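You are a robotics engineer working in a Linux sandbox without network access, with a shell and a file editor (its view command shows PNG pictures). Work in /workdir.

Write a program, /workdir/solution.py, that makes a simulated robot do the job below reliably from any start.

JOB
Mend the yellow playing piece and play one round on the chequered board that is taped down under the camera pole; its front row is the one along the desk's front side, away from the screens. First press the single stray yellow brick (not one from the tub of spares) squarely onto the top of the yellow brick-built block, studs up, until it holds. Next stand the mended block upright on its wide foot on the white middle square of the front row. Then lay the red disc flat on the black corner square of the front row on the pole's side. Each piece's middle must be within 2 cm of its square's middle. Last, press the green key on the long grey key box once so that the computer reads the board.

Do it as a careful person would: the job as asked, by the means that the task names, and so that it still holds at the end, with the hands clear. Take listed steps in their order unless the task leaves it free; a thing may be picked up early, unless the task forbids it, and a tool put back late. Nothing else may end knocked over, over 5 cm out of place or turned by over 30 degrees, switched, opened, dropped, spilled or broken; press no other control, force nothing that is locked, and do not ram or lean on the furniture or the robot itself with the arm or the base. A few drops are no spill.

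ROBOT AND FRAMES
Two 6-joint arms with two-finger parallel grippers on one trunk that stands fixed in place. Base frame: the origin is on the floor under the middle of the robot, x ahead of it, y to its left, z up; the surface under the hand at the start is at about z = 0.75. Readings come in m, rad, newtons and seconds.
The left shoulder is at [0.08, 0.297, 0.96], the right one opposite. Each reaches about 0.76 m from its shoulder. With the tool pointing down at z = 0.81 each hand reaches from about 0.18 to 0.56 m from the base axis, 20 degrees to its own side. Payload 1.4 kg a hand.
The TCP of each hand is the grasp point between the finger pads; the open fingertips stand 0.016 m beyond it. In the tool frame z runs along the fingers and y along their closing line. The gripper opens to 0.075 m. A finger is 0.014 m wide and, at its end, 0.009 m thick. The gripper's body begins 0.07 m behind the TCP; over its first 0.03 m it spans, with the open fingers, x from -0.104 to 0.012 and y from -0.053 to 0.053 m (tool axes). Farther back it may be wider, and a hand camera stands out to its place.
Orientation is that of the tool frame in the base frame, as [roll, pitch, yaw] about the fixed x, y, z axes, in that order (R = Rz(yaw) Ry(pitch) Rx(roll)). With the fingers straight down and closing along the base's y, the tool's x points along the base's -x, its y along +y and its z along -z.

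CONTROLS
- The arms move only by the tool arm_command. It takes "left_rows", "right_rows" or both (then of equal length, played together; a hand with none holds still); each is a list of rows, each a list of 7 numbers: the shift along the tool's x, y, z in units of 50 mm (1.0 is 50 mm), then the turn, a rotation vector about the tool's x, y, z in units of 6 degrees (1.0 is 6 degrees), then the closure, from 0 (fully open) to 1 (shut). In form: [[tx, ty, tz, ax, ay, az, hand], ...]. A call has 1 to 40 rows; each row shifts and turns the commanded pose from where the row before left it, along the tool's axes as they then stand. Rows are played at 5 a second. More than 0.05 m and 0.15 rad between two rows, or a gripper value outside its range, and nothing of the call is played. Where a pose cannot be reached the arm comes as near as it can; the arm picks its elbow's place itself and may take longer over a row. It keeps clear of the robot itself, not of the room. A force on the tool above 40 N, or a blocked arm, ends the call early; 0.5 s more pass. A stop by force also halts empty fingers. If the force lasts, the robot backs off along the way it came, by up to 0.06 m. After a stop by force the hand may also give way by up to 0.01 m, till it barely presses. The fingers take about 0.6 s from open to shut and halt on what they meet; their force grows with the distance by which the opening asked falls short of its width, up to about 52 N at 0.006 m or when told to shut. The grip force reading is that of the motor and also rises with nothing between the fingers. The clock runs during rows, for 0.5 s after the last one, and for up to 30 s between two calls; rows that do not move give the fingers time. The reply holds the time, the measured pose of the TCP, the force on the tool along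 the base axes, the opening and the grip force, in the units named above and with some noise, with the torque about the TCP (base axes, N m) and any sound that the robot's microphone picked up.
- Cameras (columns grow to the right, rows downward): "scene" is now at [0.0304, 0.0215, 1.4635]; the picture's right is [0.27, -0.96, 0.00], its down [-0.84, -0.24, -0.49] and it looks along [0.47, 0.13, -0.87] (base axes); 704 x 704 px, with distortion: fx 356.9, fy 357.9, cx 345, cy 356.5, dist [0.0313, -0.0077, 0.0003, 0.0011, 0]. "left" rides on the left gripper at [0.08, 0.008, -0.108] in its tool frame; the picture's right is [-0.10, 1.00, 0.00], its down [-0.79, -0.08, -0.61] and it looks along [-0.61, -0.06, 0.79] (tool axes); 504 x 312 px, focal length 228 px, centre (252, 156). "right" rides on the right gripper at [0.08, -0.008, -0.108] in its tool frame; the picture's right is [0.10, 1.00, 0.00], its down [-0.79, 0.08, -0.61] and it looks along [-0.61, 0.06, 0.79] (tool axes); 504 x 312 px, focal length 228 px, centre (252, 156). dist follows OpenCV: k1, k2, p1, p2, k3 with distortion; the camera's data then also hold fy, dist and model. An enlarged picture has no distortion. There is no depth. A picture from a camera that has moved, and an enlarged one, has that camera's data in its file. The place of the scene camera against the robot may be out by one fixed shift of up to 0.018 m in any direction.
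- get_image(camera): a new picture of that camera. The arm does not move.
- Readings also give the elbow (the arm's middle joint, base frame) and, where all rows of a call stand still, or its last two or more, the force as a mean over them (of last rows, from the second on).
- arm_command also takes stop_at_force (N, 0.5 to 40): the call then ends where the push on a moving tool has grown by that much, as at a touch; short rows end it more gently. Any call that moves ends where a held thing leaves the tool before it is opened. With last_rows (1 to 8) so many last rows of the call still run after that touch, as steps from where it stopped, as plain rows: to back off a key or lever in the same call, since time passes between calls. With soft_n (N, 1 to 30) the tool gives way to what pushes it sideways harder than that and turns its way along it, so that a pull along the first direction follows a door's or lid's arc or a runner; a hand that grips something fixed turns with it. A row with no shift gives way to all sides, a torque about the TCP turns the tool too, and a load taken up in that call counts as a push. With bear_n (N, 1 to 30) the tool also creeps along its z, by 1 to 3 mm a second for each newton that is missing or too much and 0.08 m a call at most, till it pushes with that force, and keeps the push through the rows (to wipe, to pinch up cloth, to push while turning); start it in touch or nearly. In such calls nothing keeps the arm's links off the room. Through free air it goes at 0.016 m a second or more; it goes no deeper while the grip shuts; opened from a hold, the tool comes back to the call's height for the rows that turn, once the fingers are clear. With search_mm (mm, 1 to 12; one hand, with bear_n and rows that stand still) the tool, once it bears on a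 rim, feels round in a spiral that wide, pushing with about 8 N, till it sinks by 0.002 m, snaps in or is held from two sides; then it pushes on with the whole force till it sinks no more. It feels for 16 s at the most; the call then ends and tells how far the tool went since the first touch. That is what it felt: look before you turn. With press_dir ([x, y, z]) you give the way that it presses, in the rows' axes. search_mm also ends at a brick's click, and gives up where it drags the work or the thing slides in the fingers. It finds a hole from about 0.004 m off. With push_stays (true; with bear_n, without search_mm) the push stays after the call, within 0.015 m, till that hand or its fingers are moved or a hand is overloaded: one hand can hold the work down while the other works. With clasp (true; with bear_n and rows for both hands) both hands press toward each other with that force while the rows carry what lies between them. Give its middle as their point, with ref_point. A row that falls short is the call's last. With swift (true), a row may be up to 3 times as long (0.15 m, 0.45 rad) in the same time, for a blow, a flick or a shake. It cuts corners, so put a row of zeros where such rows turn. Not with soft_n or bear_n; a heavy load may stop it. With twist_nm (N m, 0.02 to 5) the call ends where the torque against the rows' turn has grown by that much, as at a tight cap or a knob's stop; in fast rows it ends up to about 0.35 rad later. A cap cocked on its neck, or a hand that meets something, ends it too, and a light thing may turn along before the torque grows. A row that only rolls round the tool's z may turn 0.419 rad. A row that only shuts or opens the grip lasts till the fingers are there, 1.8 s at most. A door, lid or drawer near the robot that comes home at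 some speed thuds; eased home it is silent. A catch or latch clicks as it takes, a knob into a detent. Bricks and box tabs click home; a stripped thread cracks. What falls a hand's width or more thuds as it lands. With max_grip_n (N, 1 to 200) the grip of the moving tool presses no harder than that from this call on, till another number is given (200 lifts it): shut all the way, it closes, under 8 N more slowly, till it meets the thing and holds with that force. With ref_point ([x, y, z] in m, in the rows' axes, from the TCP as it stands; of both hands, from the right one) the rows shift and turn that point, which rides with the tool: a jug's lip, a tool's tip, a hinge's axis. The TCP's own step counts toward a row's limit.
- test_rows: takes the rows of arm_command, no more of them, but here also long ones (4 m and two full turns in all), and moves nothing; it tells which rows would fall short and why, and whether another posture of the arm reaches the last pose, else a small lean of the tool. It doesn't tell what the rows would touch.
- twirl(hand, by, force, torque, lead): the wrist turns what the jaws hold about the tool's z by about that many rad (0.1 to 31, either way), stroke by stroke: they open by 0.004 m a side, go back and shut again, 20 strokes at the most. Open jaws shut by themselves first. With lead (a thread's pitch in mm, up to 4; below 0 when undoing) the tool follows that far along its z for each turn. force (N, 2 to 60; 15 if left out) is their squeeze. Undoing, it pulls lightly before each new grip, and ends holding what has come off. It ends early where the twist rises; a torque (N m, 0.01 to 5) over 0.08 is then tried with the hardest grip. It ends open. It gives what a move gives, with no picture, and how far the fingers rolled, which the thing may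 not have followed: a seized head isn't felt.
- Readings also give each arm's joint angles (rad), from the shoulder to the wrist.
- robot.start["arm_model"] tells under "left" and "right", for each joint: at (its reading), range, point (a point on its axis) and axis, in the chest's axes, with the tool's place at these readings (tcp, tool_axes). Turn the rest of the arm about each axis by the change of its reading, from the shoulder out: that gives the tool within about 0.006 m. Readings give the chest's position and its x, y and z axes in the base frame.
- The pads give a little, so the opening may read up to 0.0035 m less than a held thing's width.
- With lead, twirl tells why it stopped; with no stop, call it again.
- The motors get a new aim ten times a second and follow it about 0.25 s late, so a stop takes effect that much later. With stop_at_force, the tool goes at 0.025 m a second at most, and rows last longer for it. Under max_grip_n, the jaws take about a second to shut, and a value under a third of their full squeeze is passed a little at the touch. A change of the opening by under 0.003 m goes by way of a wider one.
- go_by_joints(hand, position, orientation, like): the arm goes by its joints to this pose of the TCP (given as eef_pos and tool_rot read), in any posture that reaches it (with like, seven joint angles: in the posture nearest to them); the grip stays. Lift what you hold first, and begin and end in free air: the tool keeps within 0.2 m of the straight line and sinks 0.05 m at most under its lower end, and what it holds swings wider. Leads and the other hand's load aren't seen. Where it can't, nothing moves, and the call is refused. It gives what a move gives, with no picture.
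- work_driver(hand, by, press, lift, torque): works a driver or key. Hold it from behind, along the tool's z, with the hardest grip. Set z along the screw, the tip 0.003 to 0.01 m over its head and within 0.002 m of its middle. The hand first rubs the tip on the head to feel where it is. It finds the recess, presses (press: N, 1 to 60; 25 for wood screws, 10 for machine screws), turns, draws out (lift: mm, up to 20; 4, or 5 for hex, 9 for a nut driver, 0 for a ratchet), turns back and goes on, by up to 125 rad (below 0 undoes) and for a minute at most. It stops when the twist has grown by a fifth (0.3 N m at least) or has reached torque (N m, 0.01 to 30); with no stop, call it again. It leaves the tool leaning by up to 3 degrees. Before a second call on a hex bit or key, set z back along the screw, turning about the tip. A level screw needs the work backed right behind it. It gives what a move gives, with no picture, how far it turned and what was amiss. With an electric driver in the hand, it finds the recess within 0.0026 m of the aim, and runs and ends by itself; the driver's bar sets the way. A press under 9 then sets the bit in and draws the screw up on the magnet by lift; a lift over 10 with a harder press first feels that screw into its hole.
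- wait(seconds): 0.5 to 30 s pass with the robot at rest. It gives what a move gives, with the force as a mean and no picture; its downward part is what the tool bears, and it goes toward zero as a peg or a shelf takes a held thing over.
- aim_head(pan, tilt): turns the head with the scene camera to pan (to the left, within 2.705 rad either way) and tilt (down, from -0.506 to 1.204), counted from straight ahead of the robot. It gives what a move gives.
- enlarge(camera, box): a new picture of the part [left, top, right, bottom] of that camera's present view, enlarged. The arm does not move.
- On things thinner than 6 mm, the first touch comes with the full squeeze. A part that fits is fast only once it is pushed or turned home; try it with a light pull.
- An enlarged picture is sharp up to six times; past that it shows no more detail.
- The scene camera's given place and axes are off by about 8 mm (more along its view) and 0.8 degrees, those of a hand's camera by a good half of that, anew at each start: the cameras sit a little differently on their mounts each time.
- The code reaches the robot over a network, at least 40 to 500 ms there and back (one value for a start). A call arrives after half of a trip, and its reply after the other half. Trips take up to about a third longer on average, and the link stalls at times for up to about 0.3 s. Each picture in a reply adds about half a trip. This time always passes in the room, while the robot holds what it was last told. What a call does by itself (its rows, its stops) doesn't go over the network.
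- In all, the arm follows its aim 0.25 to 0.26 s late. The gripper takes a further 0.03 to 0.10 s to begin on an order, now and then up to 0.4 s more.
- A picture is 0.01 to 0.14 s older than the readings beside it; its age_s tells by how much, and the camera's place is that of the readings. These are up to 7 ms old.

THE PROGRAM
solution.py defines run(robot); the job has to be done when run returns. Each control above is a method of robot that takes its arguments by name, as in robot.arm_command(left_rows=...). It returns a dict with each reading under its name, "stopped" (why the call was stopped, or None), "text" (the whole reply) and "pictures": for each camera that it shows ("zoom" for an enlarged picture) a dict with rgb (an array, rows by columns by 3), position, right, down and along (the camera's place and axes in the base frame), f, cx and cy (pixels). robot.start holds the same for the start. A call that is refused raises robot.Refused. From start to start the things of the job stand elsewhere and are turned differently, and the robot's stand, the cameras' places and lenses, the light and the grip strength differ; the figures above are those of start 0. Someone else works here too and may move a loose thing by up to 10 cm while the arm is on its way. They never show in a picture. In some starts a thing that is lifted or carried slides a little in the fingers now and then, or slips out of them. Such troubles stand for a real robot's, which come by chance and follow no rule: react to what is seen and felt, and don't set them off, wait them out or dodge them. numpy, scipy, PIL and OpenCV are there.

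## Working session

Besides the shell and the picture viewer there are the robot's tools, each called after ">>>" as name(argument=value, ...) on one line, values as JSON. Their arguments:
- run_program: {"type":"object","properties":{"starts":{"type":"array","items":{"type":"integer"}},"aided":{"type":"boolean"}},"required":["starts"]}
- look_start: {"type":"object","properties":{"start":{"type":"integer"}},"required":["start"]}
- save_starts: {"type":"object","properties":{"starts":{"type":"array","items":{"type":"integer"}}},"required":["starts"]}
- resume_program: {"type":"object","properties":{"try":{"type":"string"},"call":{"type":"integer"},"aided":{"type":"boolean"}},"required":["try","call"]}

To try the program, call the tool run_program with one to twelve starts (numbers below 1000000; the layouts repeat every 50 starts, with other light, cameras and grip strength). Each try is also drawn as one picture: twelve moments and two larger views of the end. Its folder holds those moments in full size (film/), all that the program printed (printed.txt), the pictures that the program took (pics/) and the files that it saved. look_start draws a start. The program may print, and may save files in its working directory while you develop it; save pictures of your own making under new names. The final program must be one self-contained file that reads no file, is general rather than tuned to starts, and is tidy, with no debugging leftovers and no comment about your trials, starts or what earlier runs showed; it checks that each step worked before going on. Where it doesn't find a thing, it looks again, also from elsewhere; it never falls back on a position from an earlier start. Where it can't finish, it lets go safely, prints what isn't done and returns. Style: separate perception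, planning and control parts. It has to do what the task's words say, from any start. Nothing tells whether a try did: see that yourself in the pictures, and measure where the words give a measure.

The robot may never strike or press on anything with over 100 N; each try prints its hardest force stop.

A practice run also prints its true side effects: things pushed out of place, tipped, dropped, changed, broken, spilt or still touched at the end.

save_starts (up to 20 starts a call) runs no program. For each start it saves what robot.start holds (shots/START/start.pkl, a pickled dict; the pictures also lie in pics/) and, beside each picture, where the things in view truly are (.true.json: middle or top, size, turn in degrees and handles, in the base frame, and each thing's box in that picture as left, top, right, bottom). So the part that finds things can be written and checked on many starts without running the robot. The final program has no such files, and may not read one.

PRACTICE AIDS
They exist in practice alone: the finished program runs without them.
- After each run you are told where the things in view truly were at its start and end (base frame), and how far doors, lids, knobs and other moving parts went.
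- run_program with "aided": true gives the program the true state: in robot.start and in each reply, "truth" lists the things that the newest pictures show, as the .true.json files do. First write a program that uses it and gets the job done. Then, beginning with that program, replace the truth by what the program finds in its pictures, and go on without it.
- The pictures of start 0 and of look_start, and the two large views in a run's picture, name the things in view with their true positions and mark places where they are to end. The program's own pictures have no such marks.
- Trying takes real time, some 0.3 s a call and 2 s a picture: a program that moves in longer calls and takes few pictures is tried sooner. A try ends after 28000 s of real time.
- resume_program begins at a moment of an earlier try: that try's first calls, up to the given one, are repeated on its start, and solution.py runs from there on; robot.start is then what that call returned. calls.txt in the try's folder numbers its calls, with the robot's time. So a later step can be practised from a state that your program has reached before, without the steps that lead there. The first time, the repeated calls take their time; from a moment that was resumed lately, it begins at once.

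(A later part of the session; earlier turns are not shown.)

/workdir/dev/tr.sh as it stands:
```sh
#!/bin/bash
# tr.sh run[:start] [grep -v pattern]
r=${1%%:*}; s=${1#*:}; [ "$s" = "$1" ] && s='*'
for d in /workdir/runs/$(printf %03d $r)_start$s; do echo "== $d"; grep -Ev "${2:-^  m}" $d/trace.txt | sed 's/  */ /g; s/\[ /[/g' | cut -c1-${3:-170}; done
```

>>> run_program(starts=[27,51,20,21,22,25,26,28,29,31,32,33])

```text
start 27: the program ran to its end; ended at 427 s after 252 calls; force stops 0; side effects: none; picture: runs/029_start27/film.png
truly, at the start (base frame, m): middle brick middle [0.233, 0.209, 0.774], turned -74.0 degrees; block middle [0.225, 0.207, 0.755], turned -74.0 degrees; front centre square top [0.479, 0.163, 0.753], turned -90.0 degrees; disc middle [0.269, -0.017, 0.753], turned -105.0 degrees; front right square top [0.479, 0.105, 0.753], turned -90.0 degrees; read key middle [0.499, -0.144, 0.782], slid to -0.0 (shut 0.0, open 0.002); top brick middle [0.27, 0.23, 0.755], turned -90.0 degrees; lower brick middle [0.233, 0.209, 0.764], turned -74.0 degrees; foot brick middle [0.241, 0.211, 0.755], turned -74.0 degrees; hint key middle [0.499, -0.178, 0.781], slid to -0.0 (shut 0.0, open 0.002); new key middle [0.499, -0.212, 0.781], slid to -0.0 (shut 0.0, open 0.002); camera shutter middle [0.523, 0.141, 1.225], slid to 0.022 (shut 0.0, open 0.022); key box middle [0.495, -0.22, 0.765], turned -90.0 degrees; save key middle [0.499, -0.246, 0.781], slid to -0.0 (shut 0.0, open 0.002); white wire middle [0.5, 0.5, 0.754]; level dial middle [0.497, -0.29, 0.788], turned to 0.0 degrees (shut 0.0, open 70.0)
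truly, at the end (base frame, m): middle brick middle [0.475, 0.172, 0.777], turned -105.0 degrees; block middle [0.467, 0.174, 0.758], turned -105.0 degrees; front centre square top [0.479, 0.163, 0.753], turned -90.0 degrees; disc middle [0.48, 0.102, 0.756], turned -60.0 degrees; front right square top [0.479, 0.105, 0.753], turned -90.0 degrees; read key middle [0.499, -0.144, 0.782], slid to -0.0 (shut 0.0, open 0.002); level dial middle [0.497, -0.29, 0.788], turned to 0.0 degrees (shut 0.0, open 70.0); save key middle [0.499, -0.246, 0.781], slid to -0.0 (shut 0.0, open 0.002); piece tray middle [0.525, -0.435, 0.761], turned -90.0 degrees; white wire middle [0.5, 0.5, 0.754]; new key middle [0.499, -0.212, 0.781], slid to -0.0 (shut 0.0, open 0.002); top brick middle [0.475, 0.172, 0.787], turned -105.0 degrees; key box middle [0.495, -0.22, 0.765], turned -90.0 degrees; lower brick middle [0.475, 0.172, 0.768], turned -105.0 degrees; hint key middle [0.499, -0.178, 0.781], slid to -0.0 (shut 0.0, open 0.002); foot brick middle [0.482, 0.17, 0.758], turned -105.0 degrees
truly, parts that move: read key slides from 0 (shut) to 2 (open) mm: -0 at the start, -0 to 1.5 on the way, -0 at the end; hint key slides from 0 (shut) to 2 (open) mm: -0 at the start, -0 to -0 on the way, -0 at the end; new key slides from 0 (shut) to 2 (open) mm: -0 at the start, -0 to -0 on the way, -0 at the end; camera shutter slides from 0 (shut) to 22 (open) mm: 22 at the start, 22 to 22 on the way, 22 at the end; save key slides from 0 (shut) to 2 (open) mm: -0 at the start, -0 to -0 on the way, -0 at the end; level dial turns from 0 (shut) to 70 (open) degrees: 0 at the start, 0 to 0 on the way, 0 at the end; upright monitor power key slides from 0 (shut) to 2 (open) mm: -0 at the start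, -0 to -0 on the way, -0 at the end
t126 press<press pop, snap 
t408 sink<tap click 
All steps are done.

start 51: the program ran to its end; ended at 433 s after 240 calls; force stops 0; side effects: none; picture: runs/029_start51/film.png
truly, at the start (base frame, m): middle brick middle [0.368, 0.158, 0.774], turned -154.0 degrees; block middle [0.364, 0.165, 0.755], turned -154.0 degrees; front centre square top [0.479, 0.163, 0.753], turned -90.0 degrees; disc middle [0.221, -0.052, 0.753], turned -60.0 degrees; front right square top [0.479, 0.105, 0.753], turned -90.0 degrees; read key middle [0.499, -0.144, 0.782], slid to -0.0 (shut 0.0, open 0.002); lower brick middle [0.368, 0.158, 0.764], turned -154.0 degrees; top brick middle [0.27, 0.23, 0.755], turned -90.0 degrees; foot brick middle [0.372, 0.151, 0.755], turned -154.0 degrees; new key middle [0.499, -0.212, 0.781], slid to -0.0 (shut 0.0, open 0.002); key box middle [0.495, -0.22, 0.765], turned -90.0 degrees; save key middle [0.499, -0.246, 0.781], slid to -0.0 (shut 0.0, open 0.002); white wire middle [0.5, 0.501, 0.754]; level dial middle [0.497, -0.29, 0.788], turned to 0.0 degrees (shut 0.0, open 70.0); red wire middle [0.539, 0.518, 0.754]; camera shutter middle [0.523, 0.141, 1.225], slid to 0.022 (shut 0.0, open 0.022)
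truly, at the end (base frame, m): middle brick middle [0.476, 0.169, 0.777], turned -105.0 degrees; block middle [0.469, 0.171, 0.758], turned -105.0 degrees; front centre square top [0.479, 0.163, 0.753], turned -90.0 degrees; disc middle [0.478, 0.104, 0.756], turned 51.0 degrees; front right square top [0.479, 0.105, 0.753], turned -90.0 degrees; read key middle [0.499, -0.144, 0.782], slid to -0.0 (shut 0.0, open 0.002); level dial middle [0.497, -0.29, 0.788], turned to 0.0 degrees (shut 0.0, open 70.0); save key middle [0.499, -0.246, 0.781], slid to -0.0 (shut 0.0, open 0.002); piece tray middle [0.525, -0.435, 0.761], turned -90.0 degrees; white wire middle [0.5, 0.501, 0.754]; new key middle [0.499, -0.212, 0.781], slid to -0.0 (shut 0.0, open 0.002); key box middle [0.495, -0.22, 0.765], turned -90.0 degrees; top brick middle [0.476, 0.169, 0.787], turned 75.0 degrees; hint key middle [0.499, -0.178, 0.781], slid to -0.0 (shut 0.0, open 0.002); lower brick middle [0.476, 0.169, 0.768], turned -105.0 degrees; foot brick middle [0.484, 0.167, 0.758], turned -105.0 degrees
truly, parts that move: read key slides from 0 (shut) to 2 (open) mm: -0 at the start, -0 to 1.5 on the way, -0 at the end; new key slides from 0 (shut) to 2 (open) mm: -0 at the start, -0 to -0 on the way, -0 at the end; save key slides from 0 (shut) to 2 (open) mm: -0 at the start, -0 to -0 on the way, -0 at the end; level dial turns from 0 (shut) to 70 (open) degrees: 0 at the start, 0 to 0 on the way, 0 at the end; camera shutter slides from 0 (shut) to 22 (open) mm: 22 at the start, 22 to 22 on the way, 22 at the end; hint key slides from 0 (shut) to 2 (open) mm: -0 at the start, -0 to -0 on the way, -0 at the end
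t109 press<press snap 
Setback: the right arm cannot go there
t415 sink<tap click 
All steps are done.

start 20: the program ran to its end; ended at 321 s after 185 calls; force stops 0; side effects: none; picture: runs/029_start20/film.png
truly, at the start (base frame, m): middle brick middle [0.33, -0.052, 0.774], turned -55.0 degrees; block middle [0.323, -0.057, 0.755], turned -55.0 degrees; front centre square top [0.479, 0.063, 0.753], turned -90.0 degrees; disc middle [0.279, -0.218, 0.753], turned -129.0 degrees; front right square top [0.479, 0.005, 0.753], turned -90.0 degrees; read key middle [0.499, -0.244, 0.782], slid to -0.0 (shut 0.0, open 0.002); top brick middle [0.27, 0.13, 0.755], turned -90.0 degrees; lower brick middle [0.33, -0.052, 0.764], turned -55.0 degrees; foot brick middle [0.337, -0.048, 0.755], turned -55.0 degrees; hint key middle [0.499, -0.278, 0.781], slid to -0.0 (shut 0.0, open 0.002); camera shutter middle [0.523, 0.041, 1.225], slid to 0.022 (shut 0.0, open 0.022); new key middle [0.499, -0.312, 0.781], slid to -0.0 (shut 0.0, open 0.002); key box middle [0.495, -0.32, 0.765], turned -90.0 degrees; save key middle [0.499, -0.346, 0.781], slid to -0.0 (shut 0.0, open 0.002); camera lead middle [0.659, -0.226, 1.079]; level dial middle [0.497, -0.39, 0.788], turned to 0.0 degrees (shut 0.0, open 70.0)
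truly, at the end (base frame, m): middle brick middle [0.476, 0.066, 0.777], turned 165.0 degrees; block middle [0.478, 0.073, 0.758], turned 165.0 degrees; front centre square top [0.479, 0.063, 0.753], turned -90.0 degrees; disc middle [0.479, 0.001, 0.756], turned -151.0 degrees; front right square top [0.479, 0.005, 0.753], turned -90.0 degrees; read key middle [0.499, -0.244, 0.782], slid to -0.0 (shut 0.0, open 0.002); level dial middle [0.497, -0.39, 0.788], turned to 0.0 degrees (shut 0.0, open 70.0); save key middle [0.499, -0.346, 0.781], slid to -0.0 (shut 0.0, open 0.002); new key middle [0.499, -0.312, 0.781], slid to -0.0 (shut 0.0, open 0.002); key box middle [0.495, -0.32, 0.765], turned -90.0 degrees; hint key middle [0.499, -0.278, 0.781], slid to -0.0 (shut 0.0, open 0.002); white wire middle [0.5, 0.4, 0.754]; red wire middle [0.539, 0.418, 0.754]; piece tray middle [0.525, -0.535, 0.761], turned -90.0 degrees; blue data plug middle [0.619, 0.359, 0.758], turned -62.0 degrees; top brick middle [0.476, 0.066, 0.787], turned -15.0 degrees
truly, parts that move: read key slides from 0 (shut) to 2 (open) mm: -0 at the start, -0 to 1.5 on the way, -0 at the end; hint key slides from 0 (shut) to 2 (open) mm: -0 at the start, -0 to -0 on the way, -0 at the end; camera shutter slides from 0 (shut) to 22 (open) mm: 22 at the start, 22 to 22 on the way, 22 at the end; new key slides from 0 (shut) to 2 (open) mm: -0 at the start, -0 to -0 on the way, -0 at the end; save key slides from 0 (shut) to 2 (open) mm: -0 at the start, -0 to -0 on the way, -0 at the end; level dial turns from 0 (shut) to 70 (open) degrees: 0 at the start, 0 to 0 on the way, 0 at the end; upright monitor power key slides from 0 (shut) to 2 (open) mm: -0 at the start, -0 to -0 on the way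, -0 at the end; wide monitor power key slides from 0 (shut) to 2 (open) mm: -0 at the start, -0 to -0 on the way, -0 at the end
t105 press<press snap 
t306 sink<tap click 
All steps are done.

start 21: the program ran to its end; ended at 291 s after 175 calls; force stops 0; side effects: none; picture: runs/029_start21/film.png
truly, at the start (base frame, m): middle brick middle [0.335, 0.07, 0.774], turned -39.0 degrees; block middle [0.33, 0.064, 0.755], turned -39.0 degrees; front centre square top [0.579, 0.113, 0.753], turned -90.0 degrees; disc middle [0.285, -0.169, 0.753], turned -111.0 degrees; front right square top [0.579, 0.055, 0.753], turned -90.0 degrees; read key middle [0.599, -0.194, 0.782], slid to -0.0 (shut 0.0, open 0.002); lower brick middle [0.335, 0.07, 0.764], turned -39.0 degrees; foot brick middle [0.34, 0.076, 0.755], turned -39.0 degrees; top brick middle [0.37, 0.18, 0.755], turned -90.0 degrees; camera shutter middle [0.623, 0.091, 1.225], slid to 0.022 (shut 0.0, open 0.022); hint key middle [0.599, -0.228, 0.781], slid to -0.0 (shut 0.0, open 0.002); new key middle [0.599, -0.262, 0.781], slid to -0.0 (shut 0.0, open 0.002)
truly, at the end (base frame, m): middle brick middle [0.581, 0.117, 0.777], turned -16.0 degrees; block middle [0.578, 0.11, 0.758], turned -16.0 degrees; front centre square top [0.579, 0.113, 0.753], turned -90.0 degrees; disc middle [0.582, 0.051, 0.756], turned -5.0 degrees; front right square top [0.579, 0.055, 0.753], turned -90.0 degrees; read key middle [0.599, -0.194, 0.782], slid to -0.0 (shut 0.0, open 0.002); level dial middle [0.597, -0.34, 0.788], turned to 0.0 degrees (shut 0.0, open 70.0); save key middle [0.599, -0.296, 0.781], slid to -0.0 (shut 0.0, open 0.002); new key middle [0.599, -0.262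, 0.781], slid to -0.0 (shut 0.0, open 0.002); key box middle [0.595, -0.27, 0.765], turned -90.0 degrees; white wire middle [0.6, 0.45, 0.754]; hint key middle [0.599, -0.228, 0.781], slid to -0.0 (shut 0.0, open 0.002); piece tray middle [0.625, -0.485, 0.761], turned -90.0 degrees; red wire middle [0.639, 0.468, 0.754]
truly, parts that move: read key slides from 0 (shut) to 2 (open) mm: -0 at the start, -0 to 1.5 on the way, -0 at the end; camera shutter slides from 0 (shut) to 22 (open) mm: 22 at the start, 22 to 22 on the way, 22 at the end; hint key slides from 0 (shut) to 2 (open) mm: -0 at the start, -0 to -0 on the way, -0 at the end; new key slides from 0 (shut) to 2 (open) mm: -0 at the start, -0 to -0 on the way, -0 at the end; level dial turns from 0 (shut) to 70 (open) degrees: 0 at the start, 0 to 0 on the way, 0 at the end; save key slides from 0 (shut) to 2 (open) mm: -0 at the start, -0 to -0 on the way, -0 at the end; wide monitor power key slides from 0 (shut) to 2 (open) mm: -0 at the start, -0 to -0 on the way, -0 at the end; dimmer key slides from 0 (shut) to 2 (open) mm: -0 at the start, -0 to -0 on the way, -0 at the end
t88 press<press snap 
t276 sink<tap click 
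All steps are done.

start 22: the program ran to its end; ended at 514 s after 257 calls; force stops 0; side effects: none; picture: runs/029_start22/film.png
truly, at the start (base frame, m): middle brick middle [0.233, 0.075, 0.774], turned -175.0 degrees; block middle [0.232, 0.083, 0.755], turned -175.0 degrees; front centre square top [0.529, 0.113, 0.753], turned -90.0 degrees; disc middle [0.357, -0.011, 0.753], turned 28.0 degrees; front right square top [0.529, 0.055, 0.753], turned -90.0 degrees; read key middle [0.549, -0.194, 0.782], slid to -0.0 (shut 0.0, open 0.002); top brick middle [0.32, 0.18, 0.755], turned -90.0 degrees; lower brick middle [0.233, 0.075, 0.764], turned -175.0 degrees; foot brick middle [0.234, 0.067, 0.755], turned -175.0 degrees; hint key middle [0.549, -0.228, 0.781], slid to -0.0 (shut 0.0, open 0.002); new key middle [0.549, -0.262, 0.781], slid to -0.0 (shut 0.0, open 0.002); key box middle [0.545, -0.27, 0.765], turned -90.0 degrees; save key middle [0.549, -0.296, 0.781], slid to -0.0 (shut 0.0, open 0.002); level dial middle [0.547, -0.34, 0.788], turned to 0.0 degrees (shut 0.0, open 70.0); camera lead middle [0.709, -0.176, 1.079]; camera shutter middle [0.573, 0.091, 1.225], slid to 0.022 (shut 0.0, open 0.022)
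truly, at the end (base frame, m): middle brick middle [0.276, 0.069, 0.774], turned -179.0 degrees; block middle [0.276, 0.077, 0.755], turned -179.0 degrees; front centre square top [0.529, 0.113, 0.753], turned -90.0 degrees; disc middle [0.357, -0.011, 0.753], turned 28.0 degrees; front right square top [0.529, 0.055, 0.753], turned -90.0 degrees; read key middle [0.549, -0.194, 0.782], slid to -0.0 (shut 0.0, open 0.002); level dial middle [0.547, -0.34, 0.788], turned to 0.0 degrees (shut 0.0, open 70.0); save key middle [0.549, -0.296, 0.781], slid to -0.0 (shut 0.0, open 0.002); new key middle [0.549, -0.262, 0.781], slid to -0.0 (shut 0.0, open 0.002); top brick middle [0.276, 0.069, 0.784], turned -179.0 degrees; key box middle [0.545, -0.27, 0.765], turned -90.0 degrees; white wire middle [0.55, 0.45, 0.754]; lower brick middle [0.276, 0.069, 0.764], turned -179.0 degrees; hint key middle [0.549, -0.228, 0.781], slid to -0.0 (shut 0.0, open 0.002); foot brick middle [0.276, 0.061, 0.755], turned -179.0 degrees; piece tray middle [0.575, -0.485, 0.761], turned -90.0 degrees
truly, parts that move: read key slides from 0 (shut) to 2 (open) mm: -0 at the start, -0 to -0 on the way, -0 at the end; hint key slides from 0 (shut) to 2 (open) mm: -0 at the start, -0 to -0 on the way, -0 at the end; new key slides from 0 (shut) to 2 (open) mm: -0 at the start, -0 to -0 on the way, -0 at the end; save key slides from 0 (shut) to 2 (open) mm: -0 at the start, -0 to -0 on the way, -0 at the end; level dial turns from 0 (shut) to 70 (open) degrees: 0 at the start, 0 to 0 on the way, 0 at the end; camera shutter slides from 0 (shut) to 22 (open) mm: 22 at the start, 22 to 22 on the way, 22 at the end
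t71 press<press snap 
Setback: the block is not where it was
Setback: the brick is not where it was
Setback: the brick is not where it was
Setback: the block is not where it was
Setback: the block is not where it was
Setback: the block is not where it was
Setback: the brick is not where it was
Setback: the brick is not where it was
Setback: the brick is not where it was
Setback: the brick is not where it was
Setback: the block is not where it was
Setback: the brick is not where it was
Setback: the block is not where it was
Setback: the block is not where it was
Setback: the block is not where it was
Not done: press the brick onto the block; stand the block on its square; lay the disc on its square; press the green key

start 25: the program ran to its end; ended at 262 s after 174 calls; force stops 0; side effects: none; picture: runs/029_start25/film.png
truly, at the start (base frame, m): middle brick middle [0.286, 0.071, 0.774], turned 24.0 degrees; block middle [0.289, 0.064, 0.755], turned 24.0 degrees; front centre square top [0.579, 0.113, 0.753], turned -90.0 degrees; disc middle [0.266, -0.074, 0.753], turned 117.0 degrees; front right square top [0.579, 0.055, 0.753], turned -90.0 degrees; read key middle [0.599, -0.194, 0.782], slid to -0.0 (shut 0.0, open 0.002); top brick middle [0.37, 0.18, 0.755], turned -90.0 degrees; lower brick middle [0.286, 0.071, 0.764], turned 24.0 degrees; foot brick middle [0.283, 0.078, 0.755], turned 24.0 degrees; hint key middle [0.599, -0.228, 0.781], slid to -0.0 (shut 0.0, open 0.002); new key middle [0.599, -0.262, 0.781], slid to -0.0 (shut 0.0, open 0.002); key box middle [0.595, -0.27, 0.765], turned -90.0 degrees; save key middle [0.599, -0.296, 0.781], slid to -0.0 (shut 0.0, open 0.002); level dial middle [0.597, -0.34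, 0.788], turned to 0.0 degrees (shut 0.0, open 70.0); camera shutter middle [0.623, 0.091, 1.225], slid to 0.022 (shut 0.0, open 0.022); white wire middle [0.6, 0.45, 0.754]
truly, at the end (base frame, m): middle brick middle [0.576, 0.115, 0.777], turned 74.0 degrees; block middle [0.584, 0.113, 0.758], turned 74.0 degrees; front centre square top [0.579, 0.113, 0.753], turned -90.0 degrees; disc middle [0.587, 0.058, 0.756], turned 74.0 degrees; front right square top [0.579, 0.055, 0.753], turned -90.0 degrees; read key middle [0.599, -0.194, 0.782], slid to -0.0 (shut 0.0, open 0.002); level dial middle [0.597, -0.34, 0.788], turned to 0.0 degrees (shut 0.0, open 70.0); save key middle [0.599, -0.296, 0.781], slid to -0.0 (shut 0.0, open 0.002); new key middle [0.599, -0.262, 0.781], slid to -0.0 (shut 0.0, open 0.002); key box middle [0.595, -0.27, 0.765], turned -90.0 degrees; hint key middle [0.599, -0.228, 0.781], slid to -0.0 (shut 0.0, open 0.002); white wire middle [0.6, 0.45, 0.754]; piece tray middle [0.625, -0.485, 0.761], turned -90.0 degrees; red wire middle [0.639, 0.468, 0.754]
truly, parts that move: read key slides from 0 (shut) to 2 (open) mm: -0 at the start, -0 to 1.5 on the way, -0 at the end; hint key slides from 0 (shut) to 2 (open) mm: -0 at the start, -0 to -0 on the way, -0 at the end; new key slides from 0 (shut) to 2 (open) mm: -0 at the start, -0 to -0 on the way, -0 at the end; save key slides from 0 (shut) to 2 (open) mm: -0 at the start, -0 to -0 on the way, -0 at the end; level dial turns from 0 (shut) to 70 (open) degrees: 0 at the start, 0 to 0 on the way, 0 at the end; camera shutter slides from 0 (shut) to 22 (open) mm: 22 at the start, 22 to 22 on the way, 22 at the end
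t63 press<press snap 
t248 sink<tap click 
All steps are done.

start 26: the program ran to its end; ended at 319 s after 189 calls; force stops 0; side effects: none; picture: runs/029_start26/film.png
truly, at the start (base frame, m): middle brick middle [0.435, 0.031, 0.774], turned -101.0 degrees; block middle [0.427, 0.033, 0.755], turned -101.0 degrees; front centre square top [0.579, 0.163, 0.753], turned -90.0 degrees; disc middle [0.332, -0.163, 0.753], turned -1.0 degrees; front right square top [0.579, 0.105, 0.753], turned -90.0 degrees; read key middle [0.599, -0.144, 0.782], slid to -0.0 (shut 0.0, open 0.002); top brick middle [0.37, 0.23, 0.755], turned -90.0 degrees; lower brick middle [0.435, 0.031, 0.764], turned -101.0 degrees; camera shutter middle [0.623, 0.141, 1.225], slid to 0.022 (shut 0.0, open 0.022); hint key middle [0.599, -0.178, 0.781], slid to -0.0 (shut 0.0, open 0.002); new key middle [0.599, -0.212, 0.781], slid to -0.0 (shut 0.0, open 0.002); white wire middle [0.6, 0.501, 0.754]; key box middle [0.595, -0.22, 0.765], turned -90.0 degrees; save key middle [0.599, -0.246, 0.781], slid to -0.0 (shut 0.0, open 0.002)
truly, at the end (base frame, m): middle brick middle [0.581, 0.167, 0.777], turned -104.0 degrees; block middle [0.573, 0.169, 0.758], turned -104.0 degrees; front centre square top [0.579, 0.163, 0.753], turned -90.0 degrees; disc middle [0.585, 0.099, 0.756], turned -28.0 degrees; front right square top [0.579, 0.105, 0.753], turned -90.0 degrees; read key middle [0.599, -0.144, 0.782], slid to -0.0 (shut 0.0, open 0.002); level dial middle [0.597, -0.29, 0.788], turned to 0.0 degrees (shut 0.0, open 70.0); save key middle [0.599, -0.246, 0.781], slid to -0.0 (shut 0.0, open 0.002); white wire middle [0.6, 0.501, 0.754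]; new key middle [0.599, -0.212, 0.781], slid to -0.0 (shut 0.0, open 0.002); key box middle [0.595, -0.22, 0.765], turned -90.0 degrees; top brick middle [0.581, 0.167, 0.787], turned -104.0 degrees; piece tray middle [0.625, -0.435, 0.761], turned -90.0 degrees; lower brick middle [0.581, 0.167, 0.768], turned -104.0 degrees; hint key middle [0.599, -0.178, 0.781], slid to -0.0 (shut 0.0, open 0.002); foot brick middle [0.589, 0.165, 0.758], turned -104.0 degrees
truly, parts that move: read key slides from 0 (shut) to 2 (open) mm: -0 at the start, -0 to 1.5 on the way, -0 at the end; camera shutter slides from 0 (shut) to 22 (open) mm: 22 at the start, 22 to 22 on the way, 22 at the end; hint key slides from 0 (shut) to 2 (open) mm: -0 at the start, -0 to -0 on the way, -0 at the end; new key slides from 0 (shut) to 2 (open) mm: -0 at the start, -0 to -0 on the way, -0 at the end; save key slides from 0 (shut) to 2 (open) mm: -0 at the start, -0 to -0 on the way, -0 at the end; level dial turns from 0 (shut) to 70 (open) degrees: 0 at the start, 0 to 0 on the way, 0 at the end; upright monitor power key slides from 0 (shut) to 2 (open) mm: -0 at the start, -0 to -0 on the way, -0 at the end; brighter key slides from 0 (shut) to 2 (open) mm: -0 at the start, -0 to -0 on the way, -0 at the end
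t76 press<press snap 
Setback: the fingers missed the disc
t302 sink<tap click 
All steps are done.

start 28: the program ran to its end; ended at 397 s after 187 calls; force stops 0; side effects: none; picture: runs/029_start28/film.png
truly, at the start (base frame, m): middle brick middle [0.407, 0.023, 0.774], turned -99.0 degrees; block middle [0.399, 0.024, 0.755], turned -99.0 degrees; front centre square top [0.529, 0.113, 0.753], turned -90.0 degrees; disc middle [0.273, -0.164, 0.753], turned -37.0 degrees; front right square top [0.529, 0.055, 0.753], turned -90.0 degrees; read key middle [0.549, -0.194, 0.782], slid to -0.0 (shut 0.0, open 0.002); lower brick middle [0.407, 0.023, 0.764], turned -99.0 degrees; foot brick middle [0.415, 0.022, 0.755], turned -99.0 degrees; top brick middle [0.32, 0.18, 0.755], turned -90.0 degrees; hint key middle [0.549, -0.228, 0.781], slid to -0.0 (shut 0.0, open 0.002); new key middle [0.549, -0.262, 0.781], slid to -0.0 (shut 0.0, open 0.002); key box middle [0.545, -0.27, 0.765], turned -90.0 degrees; camera shutter middle [0.573, 0.091, 1.225], slid to 0.022 (shut 0.0, open 0.022); save key middle [0.549, -0.296, 0.781], slid to -0.0 (shut 0.0, open 0.002); level dial middle [0.547, -0.34, 0.788], turned to 0.0 degrees (shut 0.0, open 70.0); camera lead middle [0.709, -0.176, 1.079]
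truly, at the end (base frame, m): middle brick middle [0.531, 0.118, 0.777], turned -121.0 degrees; block middle [0.524, 0.122, 0.758], turned -121.0 degrees; front centre square top [0.529, 0.113, 0.753], turned -90.0 degrees; disc middle [0.529, 0.051, 0.756], turned 0.0 degrees; front right square top [0.529, 0.055, 0.753], turned -90.0 degrees; read key middle [0.549, -0.194, 0.782], slid to -0.0 (shut 0.0, open 0.002); level dial middle [0.547, -0.34, 0.788], turned to 0.0 degrees (shut 0.0, open 70.0); save key middle [0.549, -0.296, 0.781], slid to -0.0 (shut 0.0, open 0.002); new key middle [0.549, -0.262, 0.781], slid to -0.0 (shut 0.0, open 0.002); key box middle [0.545, -0.27, 0.765], turned -90.0 degrees; white wire middle [0.55, 0.451, 0.754]; hint key middle [0.549, -0.228, 0.781], slid to -0.0 (shut 0.0, open 0.002); piece tray middle [0.575, -0.485, 0.761], turned -90.0 degrees; red wire middle [0.589, 0.468, 0.754]; top brick middle [0.531, 0.118, 0.787], turned -121.0 degrees; lower brick middle [0.531, 0.118, 0.768], turned -121.0 degrees
truly, parts that move: read key slides from 0 (shut) to 2 (open) mm: -0 at the start, -0 to 1.5 on the way, -0 at the end; hint key slides from 0 (shut) to 2 (open) mm: -0 at the start, -0 to -0 on the way, -0 at the end; new key slides from 0 (shut) to 2 (open) mm: -0 at the start, -0 to -0 on the way, -0 at the end; camera shutter slides from 0 (shut) to 22 (open) mm: 22 at the start, 22 to 22 on the way, 22 at the end; save key slides from 0 (shut) to 2 (open) mm: -0 at the start, -0 to -0 on the way, -0 at the end; level dial turns from 0 (shut) to 70 (open) degrees: 0 at the start, 0 to 0 on the way, 0 at the end; wide monitor power key slides from 0 (shut) to 2 (open) mm: -0 at the start, -0 to -0 on the way,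 -0 at the end; upright monitor power key slides from 0 (shut) to 2 (open) mm: -0 at the start, -0 to -0 on the way, -0 at the end
t108 press<press snap 
t378 sink<tap click 
All steps are done.

start 29: the program ran to its end; ended at 299 s after 166 calls; force stops 0; side effects: none; picture: runs/029_start29/film.png
truly, at the start (base frame, m): middle brick middle [0.305, 0.049, 0.774], turned -67.0 degrees; block middle [0.298, 0.046, 0.755], turned -67.0 degrees; front centre square top [0.529, 0.163, 0.753], turned -90.0 degrees; disc middle [0.365, -0.055, 0.753], turned 123.0 degrees; front right square top [0.529, 0.105, 0.753], turned -90.0 degrees; read key middle [0.549, -0.144, 0.782], slid to -0.0 (shut 0.0, open 0.002); top brick middle [0.32, 0.23, 0.755], turned -90.0 degrees; lower brick middle [0.305, 0.049, 0.764], turned -67.0 degrees; foot brick middle [0.312, 0.052, 0.755], turned -67.0 degrees; hint key middle [0.549, -0.178, 0.781], slid to -0.0 (shut 0.0, open 0.002); new key middle [0.549, -0.212, 0.781], slid to -0.0 (shut 0.0, open 0.002); key box middle [0.545, -0.22, 0.765], turned -90.0 degrees; save key middle [0.549, -0.246, 0.781], slid to -0.0 (shut 0.0, open 0.002); level dial middle [0.547, -0.29, 0.788], turned to 0.0 degrees (shut 0.0, open 70.0); camera shutter middle [0.573, 0.141, 1.225], slid to 0.022 (shut 0.0, open 0.022); white wire middle [0.55, 0.5, 0.754]
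truly, at the end (base frame, m): middle brick middle [0.529, 0.17, 0.777], turned 149.0 degrees; block middle [0.533, 0.177, 0.758], turned 149.0 degrees; front centre square top [0.529, 0.163, 0.753], turned -90.0 degrees; disc middle [0.53, 0.101, 0.756], turned 116.0 degrees; front right square top [0.529, 0.105, 0.753], turned -90.0 degrees; read key middle [0.549, -0.144, 0.782], slid to -0.0 (shut 0.0, open 0.002); level dial middle [0.547, -0.29, 0.788], turned to 0.0 degrees (shut 0.0, open 70.0); save key middle [0.549, -0.246, 0.781], slid to -0.0 (shut 0.0, open 0.002); white wire middle [0.55, 0.5, 0.754]; new key middle [0.549, -0.212, 0.781], slid to -0.0 (shut 0.0, open 0.002); key box middle [0.545, -0.22, 0.765], turned -90.0 degrees; piece tray middle [0.575, -0.435, 0.761], turned -90.0 degrees; top brick middle [0.529, 0.17, 0.787], turned 149.0 degrees; lower brick middle [0.529, 0.17, 0.768], turned 149.0 degrees; hint key middle [0.549, -0.178, 0.781], slid to -0.0 (shut 0.0, open 0.002); foot brick middle [0.525, 0.163, 0.758], turned 149.0 degrees
truly, parts that move: read key slides from 0 (shut) to 2 (open) mm: -0 at the start, -0 to 1.5 on the way, -0 at the end; hint key slides from 0 (shut) to 2 (open) mm: -0 at the start, -0 to -0 on the way, -0 at the end; new key slides from 0 (shut) to 2 (open) mm: -0 at the start, -0 to -0 on the way, -0 at the end; save key slides from 0 (shut) to 2 (open) mm: -0 at the start, -0 to -0 on the way, -0 at the end; level dial turns from 0 (shut) to 70 (open) degrees: 0 at the start, 0 to 0 on the way, 0 at the end; camera shutter slides from 0 (shut) to 22 (open) mm: 22 at the start, 22 to 22 on the way, 22 at the end
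t78 press<press snap 
t282 sink<tap click 
All steps are done.

start 31: the program ran to its end; ended at 478 s after 258 calls; force stops 0; side effects: none; picture: runs/029_start31/film.png
truly, at the start (base frame, m): middle brick middle [0.297, 0.075, 0.774], turned -15.0 degrees; block middle [0.295, 0.067, 0.755], turned -15.0 degrees; front centre square top [0.579, 0.163, 0.753], turned -90.0 degrees; disc middle [0.367, 0.033, 0.753], turned 47.0 degrees; front right square top [0.579, 0.105, 0.753], turned -90.0 degrees; read key middle [0.599, -0.144, 0.782], slid to -0.0 (shut 0.0, open 0.002); lower brick middle [0.297, 0.075, 0.764], turned -15.0 degrees; foot brick middle [0.299, 0.083, 0.755], turned -15.0 degrees; top brick middle [0.37, 0.23, 0.755], turned -90.0 degrees; hint key middle [0.599, -0.178, 0.781], slid to -0.0 (shut 0.0, open 0.002); new key middle [0.599, -0.212, 0.781], slid to -0.0 (shut 0.0, open 0.002); key box middle [0.595, -0.22, 0.765], turned -90.0 degrees; save key middle [0.599, -0.246, 0.781], slid to -0.0 (shut 0.0, open 0.002); level dial middle [0.597, -0.29, 0.788], turned to 0.0 degrees (shut 0.0, open 70.0); camera shutter middle [0.623, 0.141, 1.225], slid to 0.022 (shut 0.0, open 0.022)
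truly, at the end (base frame, m): middle brick middle [0.577, 0.168, 0.777], turned 75.0 degrees; block middle [0.584, 0.166, 0.758], turned 75.0 degrees; front centre square top [0.579, 0.163, 0.753], turned -90.0 degrees; disc middle [0.579, 0.098, 0.756], turned 28.0 degrees; front right square top [0.579, 0.105, 0.753], turned -90.0 degrees; read key middle [0.599, -0.144, 0.782], slid to -0.0 (shut 0.0, open 0.002); level dial middle [0.597, -0.29, 0.788], turned to 0.0 degrees (shut 0.0, open 70.0); save key middle [0.599, -0.246, 0.781], slid to -0.0 (shut 0.0, open 0.002); new key middle [0.599, -0.212, 0.781], slid to -0.0 (shut 0.0, open 0.002); key box middle [0.595, -0.22, 0.765], turned -90.0 degrees; white wire middle [0.6, 0.501, 0.754]; piece tray middle [0.625, -0.435, 0.761], turned -90.0 degrees; top brick middle [0.577, 0.168, 0.787], turned -105.0 degrees; hint key middle [0.599, -0.178, 0.781], slid to -0.0 (shut 0.0, open 0.002); foot brick middle [0.569, 0.17, 0.758], turned 75.0 degrees; lower brick middle [0.577, 0.168, 0.768], turned 75.0 degrees
truly, parts that move: read key slides from 0 (shut) to 2 (open) mm: -0 at the start, -0 to 1.5 on the way, -0 at the end; hint key slides from 0 (shut) to 2 (open) mm: -0 at the start, -0 to -0 on the way, -0 at the end; new key slides from 0 (shut) to 2 (open) mm: -0 at the start, -0 to -0 on the way, -0 at the end; save key slides from 0 (shut) to 2 (open) mm: -0 at the start, -0 to -0 on the way, -0 at the end; level dial turns from 0 (shut) to 70 (open) degrees: 0 at the start, 0 to 0 on the way, 0 at the end; camera shutter slides from 0 (shut) to 22 (open) mm: 22 at the start, 22 to 22 on the way, 22 at the end; upright monitor power key slides from 0 (shut) to 2 (open) mm: -0 at the start, -0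 to -0 on the way, -0 at the end; brighter key slides from 0 (shut) to 2 (open) mm: -0 at the start, -0 to -0 on the way, -0 at the end
Setback: the brick does not sit on the studs
t248 press<press snap 
t461 sink<tap click 
All steps are done.

start 32: the program ran to its end; ended at 479 s after 255 calls; force stops 0; side effects: none; picture: runs/029_start32/film.png
truly, at the start (base frame, m): middle brick middle [0.399, 0.205, 0.774], turned 150.0 degrees; block middle [0.403, 0.212, 0.755], turned 150.0 degrees; front centre square top [0.666, -0.012, 0.753], turned -135.0 degrees; disc middle [0.489, 0.001, 0.753], turned -94.0 degrees; front right square top [0.625, -0.053, 0.753], turned -135.0 degrees; read key middle [0.463, -0.243, 0.782], slid to -0.0 (shut 0.0, open 0.002); lower brick middle [0.399, 0.205, 0.764], turned 150.0 degrees; foot brick middle [0.395, 0.198, 0.755], turned 150.0 degrees; hint key middle [0.439, -0.267, 0.781], slid to -0.0 (shut 0.0, open 0.002); new key middle [0.415, -0.291, 0.781], slid to -0.0 (shut 0.0, open 0.002); key box middle [0.407, -0.293, 0.765], turned -135.0 degrees; save key middle [0.391, -0.315, 0.781], slid to -0.0 (shut 0.0, open 0.002); level dial middle [0.359, -0.344, 0.788], turned to 0.0 degrees (shut 0.0, open 70.0); top brick middle [0.566, 0.184, 0.755], turned -135.0 degrees; camera lead middle [0.589, -0.343, 1.079]; piece tray middle [0.276, -0.467, 0.761], turned -135.0 degrees
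truly, at the end (base frame, m): middle brick middle [0.666, -0.008, 0.777], turned 60.0 degrees; block middle [0.673, -0.012, 0.758], turned 60.0 degrees; front centre square top [0.666, -0.012, 0.753], turned -135.0 degrees; disc middle [0.625, -0.057, 0.756], turned -122.0 degrees; front right square top [0.625, -0.053, 0.753], turned -135.0 degrees; read key middle [0.463, -0.243, 0.782], slid to -0.0 (shut 0.0, open 0.002); level dial middle [0.359, -0.344, 0.788], turned to 0.0 degrees (shut 0.0, open 70.0); piece tray middle [0.276, -0.467, 0.761], turned -135.0 degrees; save key middle [0.391, -0.315, 0.781], slid to -0.0 (shut 0.0, open 0.002); new key middle [0.415, -0.291, 0.781], slid to -0.0 (shut 0.0, open 0.002); key box middle [0.407, -0.293, 0.765], turned -135.0 degrees; hint key middle [0.439, -0.267, 0.781], slid to -0.0 (shut 0.0, open 0.002); spare brick middle [0.424, -0.541, 0.759], turned -48.0 degrees; spare brick middle [0.439, -0.526, 0.759], turned -45.0 degrees; spare brick middle [0.455, -0.51, 0.759], turned -40.0 degrees; kitchen scale middle [0.141, -0.594, 0.759], turned -135.0 degrees
truly, parts that move: read key slides from 0 (shut) to 2 (open) mm: -0 at the start, -0 to 1.5 on the way, -0 at the end; hint key slides from 0 (shut) to 2 (open) mm: -0 at the start, -0 to -0 on the way, -0 at the end; new key slides from 0 (shut) to 2 (open) mm: -0 at the start, -0 to -0 on the way, -0 at the end; save key slides from 0 (shut) to 2 (open) mm: -0 at the start, -0 to -0 on the way, -0 at the end; level dial turns from 0 (shut) to 70 (open) degrees: 0 at the start, 0 to 0 on the way, 0 at the end; computer power key slides from 0 (shut) to 2 (open) mm: -0 at the start, -0 to -0 on the way, -0 at the end; upright monitor power key slides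 from 0 (shut) to 2 (open) mm: -0 at the start, -0 to -0 on the way, -0 at the end
t150 press<press snap 
Setback: the hand camera does not see the board
Setback: the mended block is not where it was
t463 sink<tap click 
All steps are done.

start 33: the program ran to its end; ended at 395 s after 193 calls; force stops 0; side effects: none; picture: runs/029_start33/film.png
truly, at the start (base frame, m): middle brick middle [0.261, 0.193, 0.774], turned 130.0 degrees; block middle [0.267, 0.198, 0.755], turned 130.0 degrees; front centre square top [0.529, 0.163, 0.753], turned -90.0 degrees; disc middle [0.254, -0.037, 0.753], turned 12.0 degrees; front right square top [0.529, 0.105, 0.753], turned -90.0 degrees; read key middle [0.549, -0.144, 0.782], slid to -0.0 (shut 0.0, open 0.002); top brick middle [0.32, 0.23, 0.755], turned -90.0 degrees; lower brick middle [0.261, 0.193, 0.764], turned 130.0 degrees; foot brick middle [0.255, 0.188, 0.755], turned 130.0 degrees; hint key middle [0.549, -0.178, 0.781], slid to -0.0 (shut 0.0, open 0.002); new key middle [0.549, -0.212, 0.781], slid to -0.0 (shut 0.0, open 0.002); key box middle [0.545, -0.22, 0.765], turned -90.0 degrees; save key middle [0.549, -0.246, 0.781], slid to -0.0 (shut 0.0, open 0.002); level dial middle [0.547, -0.29, 0.788], turned to 0.0 degrees (shut 0.0, open 70.0); camera shutter middle [0.573, 0.141, 1.225], slid to 0.022 (shut 0.0, open 0.022); camera lead middle [0.709, -0.126, 1.079]
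truly, at the end (base frame, m): middle brick middle [0.527, 0.169, 0.777], turned 60.0 degrees; block middle [0.534, 0.165, 0.758], turned 60.0 degrees; front centre square top [0.529, 0.163, 0.753], turned -90.0 degrees; disc middle [0.531, 0.103, 0.756], turned 37.0 degrees; front right square top [0.529, 0.105, 0.753], turned -90.0 degrees; read key middle [0.549, -0.144, 0.782], slid to -0.0 (shut 0.0, open 0.002); level dial middle [0.547, -0.29, 0.788], turned to 0.0 degrees (shut 0.0, open 70.0); save key middle [0.549, -0.246, 0.781], slid to -0.0 (shut 0.0, open 0.002); new key middle [0.549, -0.212, 0.781], slid to -0.0 (shut 0.0, open 0.002); key box middle [0.545, -0.22, 0.765], turned -90.0 degrees; white wire middle [0.55, 0.501, 0.754]; piece tray middle [0.575, -0.435, 0.761], turned -90.0 degrees; top brick middle [0.527, 0.169, 0.787], turned 60.0 degrees; hint key middle [0.549, -0.178, 0.781], slid to -0.0 (shut 0.0, open 0.002); foot brick middle [0.52, 0.173, 0.758], turned 60.0 degrees; lower brick middle [0.527, 0.169, 0.768], turned 60.0 degrees
truly, parts that move: read key slides from 0 (shut) to 2 (open) mm: -0 at the start, -0 to 1.5 on the way, -0 at the end; hint key slides from 0 (shut) to 2 (open) mm: -0 at the start, -0 to -0 on the way, -0 at the end; new key slides from 0 (shut) to 2 (open) mm: -0 at the start, -0 to -0 on the way, -0 at the end; save key slides from 0 (shut) to 2 (open) mm: -0 at the start, -0 to -0 on the way, -0 at the end; level dial turns from 0 (shut) to 70 (open) degrees: 0 at the start, 0 to 0 on the way, 0 at the end; camera shutter slides from 0 (shut) to 22 (open) mm: 22 at the start, 22 to 22 on the way, 22 at the end; upright monitor power key slides from 0 (shut) to 2 (open) mm: -0 at the start, -0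 to -0 on the way, -0 at the end; brighter key slides from 0 (shut) to 2 (open) mm: -0 at the start, -0 to -0 on the way, -0 at the end
Setback: the brick is not where it was
Setback: the brick is not where it was
t155 press<press snap 
t378 sink<tap click 
All steps are done.
```

```bash
cd /workdir; dev/tr.sh 29:22 'gauge_hold \[|DISC|BLOCK NONE.*xx' 140 | sed -n '/LOADED/,$p' | head -75
```

```text
LOADED w32 F14.4/2.0 corr [-0.2 0. 0. 0. 0. -0.5] SNAP
 p24 gauge_seat edges BRICK 0.62 [231.6 66.5 775.7 -2.2 -1.9 6.5]
 p24 gauge_seat e201 o0.95 up1.0 BLOCK 0.71 [230.9 67.8 749.9 -2.8 0.1 4.6]
gauge_seat [0.7 0.2 1.3 0.4 -2. 1.8]
 m53 l press_home<mend t72 [231.6 70.3 798. ] F3.7 op30.6 
 m54 l rise<press_home t74 [230. 73.5 811.5] F-2.5 op30.6 
 p25 gauge_hold edges BRICK 0.65 [230.2 71. 791.3 -1.2 0.6 4.7]
 p25 gauge_hold BRICK NONE ['0.65', '0.48', '0.49']
 p26 track_piece BLOCK NONE ['0.46']
PRINT Setback: the block is not where it was
 m57 l rise<give_up t77 [228.1 76.3 831.1] F-3.0 op30.6 
 m58 l travel<give_up t82 [318. 177.7 817.3] F1.0 op30.6 
 m59 l run_in<set_down t83 [317.4 176. 800.2] F1.9 op30.6 
 m60 l run_in<set_down t86 [319.2 178.1 796.7] F3.5 op30.6 
 m61 l run_in<set_down t88 [317.4 176.8 796.8] F4.2 op30.6 
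 m62 l sink<touch_down t89 [317.4 177.1 796.1] F9.1 op30.6 
 m63 l sink<touch_down t91 [317.1 177.1 796.6] F3.7 op30.6 
 m64 l set_opening<let_go t92 [317.3 177.1 797.2] F0.5 op39.6 
 m65 l rise<release t95 [315. 178.6 858.5] F-2.6 op39.6 
 m66 l travel<park t99 [259.6 380.2 968.3] F-1.8 op39.6 
 p28 find_pieces BRICK NONE ['0.63', '0.66', '0.61', '0.69']
 p28 find_pieces BLOCK NONE ['0.57', '0.47', '0.41', '0.38']
 p28 find_pieces e268 o0.90 up1.0 MENDED 0.69 [327.4 183.2 741.3 -0. -0. 90.4]
find_pieces mended block [323.9 180.9 750. -0. 0. 90.4]; disc [362.6 -7.9 750. 0. 0. 0. ]
plan_transfer brick left m0.71 w16 hold [-0. -0. -180.] goal [323.9 180.9 778.8 -0. 0. 90.4]
plan_transfer block left m0.47 w16 hold [-0. -0. -180.] goal [273.8 64.5 750. -0. 0. 90.4]
plan_transfer brick left m0.53 w16 hold [-0. -0. -180.] goal [273.8 64.5 750. -0. 0. 90.4]
plan_transfer brick left m1.20 w16 hold [-0. -0. -180.] goal [273.8 64.5 778.8 -0. 0. 90.4]
plan_transfer brick left m1.20 w16 hold [-0. -0. -180.] goal [323.9 180.9 778.8 -0. 0. 90.4]
 m74 l travel<sight t118 [324.3 180.4 859.1] F2.0 op29.5 
 p33 sight_piece BRICK NONE ['0.56']
PRINT Setback: the brick is not where it was
 m77 l travel<park t127 [258.3 379.7 967. ] F-2.4 op29.5 
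 p35 find_pieces BRICK NONE ['0.63', '0.66', '0.61', '0.69']
 p35 find_pieces BLOCK NONE ['0.57', '0.48', '0.41', '0.37']
 p35 find_pieces e267 o0.90 up1.0 MENDED 0.69 [327.4 183.1 741.4 -0. -0. 90.4]
find_pieces mended block [323.9 180.9 750. 0. 0. 90.4]; disc [362.6 -7.9 750. -0. 0. -0. ]
plan_transfer brick left m0.71 w16 hold [0. -0. -0.] goal [323.9 180.9 778.8 0. 0. -89.6]
plan_transfer block left m0.47 w32 hold [0. 0. 90.] goal [273.8 64.5 750. 0. -0. 0.4]
plan_transfer brick left m0.53 w16 hold [0. -0. -0.] goal [273.8 64.5 750. -0. -0. -89.6]
plan_transfer brick left m1.10 w32 hold [0. 0. 90.] goal [273.8 64.5 778.8 0. -0. 0.4]
plan_transfer brick left m1.20 w16 hold [0. -0. 0.] goal [323.9 180.9 778.8 0. 0. -89.6]
 m84 l travel<sight t143 [327.1 183. 858.7] F2.3 op29.5 
 p39 sight_piece BRICK NONE ['0.49', '0.43']
PRINT Setback: the brick is not where it was
 m87 l travel<park t151 [258.1 378.8 967.3] F-2.4 op29.5 
 p41 find_pieces BRICK NONE ['0.62', '0.66', '0.61', '0.69']
 p41 find_pieces BLOCK NONE ['0.58', '0.47', '0.41', '0.37']
 p41 find_pieces e267 o0.90 up1.0 MENDED 0.69 [327.4 183.1 741.4 -0. -0. 90.4]
find_pieces mended block [323.9 180.9 750. -0. 0. 90.4]; disc [362.7 -7.8 750. 0. 0. 0.1]
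plan_transfer brick left m0.61 w16 hold [0. -0. -0.] goal [323.9 180.9 778.8 -0. 0. -89.6]
plan_transfer block left m0.47 w32 hold [0. 0. 90.] goal [273.8 64.5 750. 0. -0. 0.4]
plan_transfer brick left m0.43 w16 hold [0. -0. -0.] goal [273.8 64.5 750. -0. -0. -89.6]
plan_transfer brick left m1.10 w32 hold [0. 0. 90.] goal [273.8 64.5 778.8 0. -0. 0.4]
plan_transfer brick left m1.16 w32 hold [-0. -9.9 -90. ] goal [323.9 180.9 778.8 -0. 0. -89.6]
 m94 l travel<sight t163 [324.3 182.6 828.6] F1.2 op45.5 
 p45 sight_piece e131 o0.71 up1.0 BLOCK 0.67 [318.8 177.3 760.3 0.8 -1.2 90. ]
 m97 l sight<pick_up t165 [318.3 178. 833.6] F-1.9 op45.5 
 m98 l run_in<straddle t167 [320. 175.4 824.4] F1.6 op45.5 
 m99 l run_in<straddle t169 [317.8 176.4 814. ] F1.5 op45.5 
 p46 track_piece e118 o0.71 up1.0 BLOCK 0.67 [319.5 178.4 759.1 2.5 -0.5 92.8]
 m101 l sink<straddle t171 [317.9 175.9 790.1] F2.2 op45.5 
 p47 track_piece BLOCK NONE ['0.63']
PRINT Setback: the block is not where it was
 m103 l rise<recover t174 [315.2 177.2 851.1] F-2.8 op45.5 
 m104 l travel<park t178 [259.6 379.7 966.4] F-2.1 op45.5 
 p49 find_pieces BRICK NONE ['0.67', '0.61', '0.63', '0.70']
 p49 find_pieces BLOCK NONE ['0.58', '0.45', '0.60', '0.39']
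 p49 find_pieces e264 o0.93 up1.0 MENDED 0.70 [327.7 183.4 740.5 -0. -0. 90.3]
find_pieces mended block [323.9 181. 750. -0. 0. 90.3]; disc [362.6 -7.9 750. -0. 0. -0.1]
plan_transfer brick left m0.61 w16 hold [0. -0. -0.] goal [323.9 181. 778.8 -0. 0. -89.7]
plan_transfer block left m0.47 w16 hold [-0. 0. -180.] goal [273.8 64.5 750. -0. 0. 90.3]
plan_transfer brick left m0.43 w32 hold [0. 0. 90.] goal [273.8 64.5 750. 0. -0. 0.3]
plan_transfer brick left m1.10 w16 hold [-0. 0. -180.] goal [273.8 64.5 778.8 -0. 0. 90.3]
plan_transfer brick left m1.10 w32 hold [0. 0. 90.] goal [323.9 181. 778.8 -0. 0. 90.3]
```

```bash
cd /workdir; dev/tr.sh 29:22 'DISC' 140 | sed -n '/plan_transfer brick/,/PRINT/p' | head -48 | tail -28; python3 dev/w.py 29:22 21-26 3 1.0
```

```text
 m40 l run_in<approach t54 [231.1 72. 817.8] F-0.5 op30.6 
 m41 l run_in<approach t56 [232.1 71.1 818.8] F1.9 op30.6 
 m42 l run_in<approach t58 [231.5 73. 814.3] F1.7 op30.6 
 p20 gauge_hold edges BRICK 0.68 [232. 70.5 794.2 -1.8 -0.6 6.1]
 p20 gauge_hold BRICK NONE ['0.68', '0.48', '0.47']
gauge_hold [2.1 0.1 -20.1 0. -0.4 90. ]
 p21 track_piece e189 o0.95 up1.0 BLOCK 0.69 [231.5 69.6 751.6 -1.5 -0.6 5.1]
 m45 l run_in<seat_brick t62 [231.2 71.2 804.6] F2.2 op30.6 
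 m46 l run_in<seat_brick t64 [229. 73. 802.9] F1.1 op30.6 
 m47 l run_in<seat_brick t66 [230.5 71.3 804.9] F2.0 op30.6 
 p22 track_piece e202 o0.94 up1.0 BLOCK 0.71 [231.2 69.9 751.4 -1.6 -0.9 5.2]
 m49 l sink<seat_brick t69 [231.7 70.4 798.9] F4.5 op30.6 
 p23 gauge_seat edges BRICK 0.64 [232.5 67.4 778.4 -1.9 -1.7 6.3]
 p23 gauge_seat e212 o0.95 up1.0 BLOCK 0.73 [232.3 68.3 751.1 -2.1 -0.4 5. ]
gauge_seat [0.4 -0.1 1.3 0. -1.3 1.2]
 m51 l press<press t71 [230.8 69.8 796.5] F14.4 op30.6 snap 
LOADED w32 F14.4/2.0 corr [-0.2 0. 0. 0. 0. -0.5] SNAP
 p24 gauge_seat edges BRICK 0.62 [231.6 66.5 775.7 -2.2 -1.9 6.5]
 p24 gauge_seat e201 o0.95 up1.0 BLOCK 0.71 [230.9 67.8 749.9 -2.8 0.1 4.6]
gauge_seat [0.7 0.2 1.3 0.4 -2. 1.8]
 m53 l press_home<mend t72 [231.6 70.3 798. ] F3.7 op30.6 
 m54 l rise<press_home t74 [230. 73.5 811.5] F-2.5 op30.6 
 p25 gauge_hold edges BRICK 0.65 [230.2 71. 791.3 -1.2 0.6 4.7]
 p25 gauge_hold BRICK NONE ['0.65', '0.48', '0.49']
gauge_hold [2.3 -0.1 -20.3 -0. -0.8 90. ]
 p26 track_piece BLOCK NONE ['0.46']
PRINT Setback: the block is not where it was
plan_transfer brick left m0.71 w16 hold [-0. -0. -180.] goal [323.9 180.9 778.8 -0. 0. 90.4]
```

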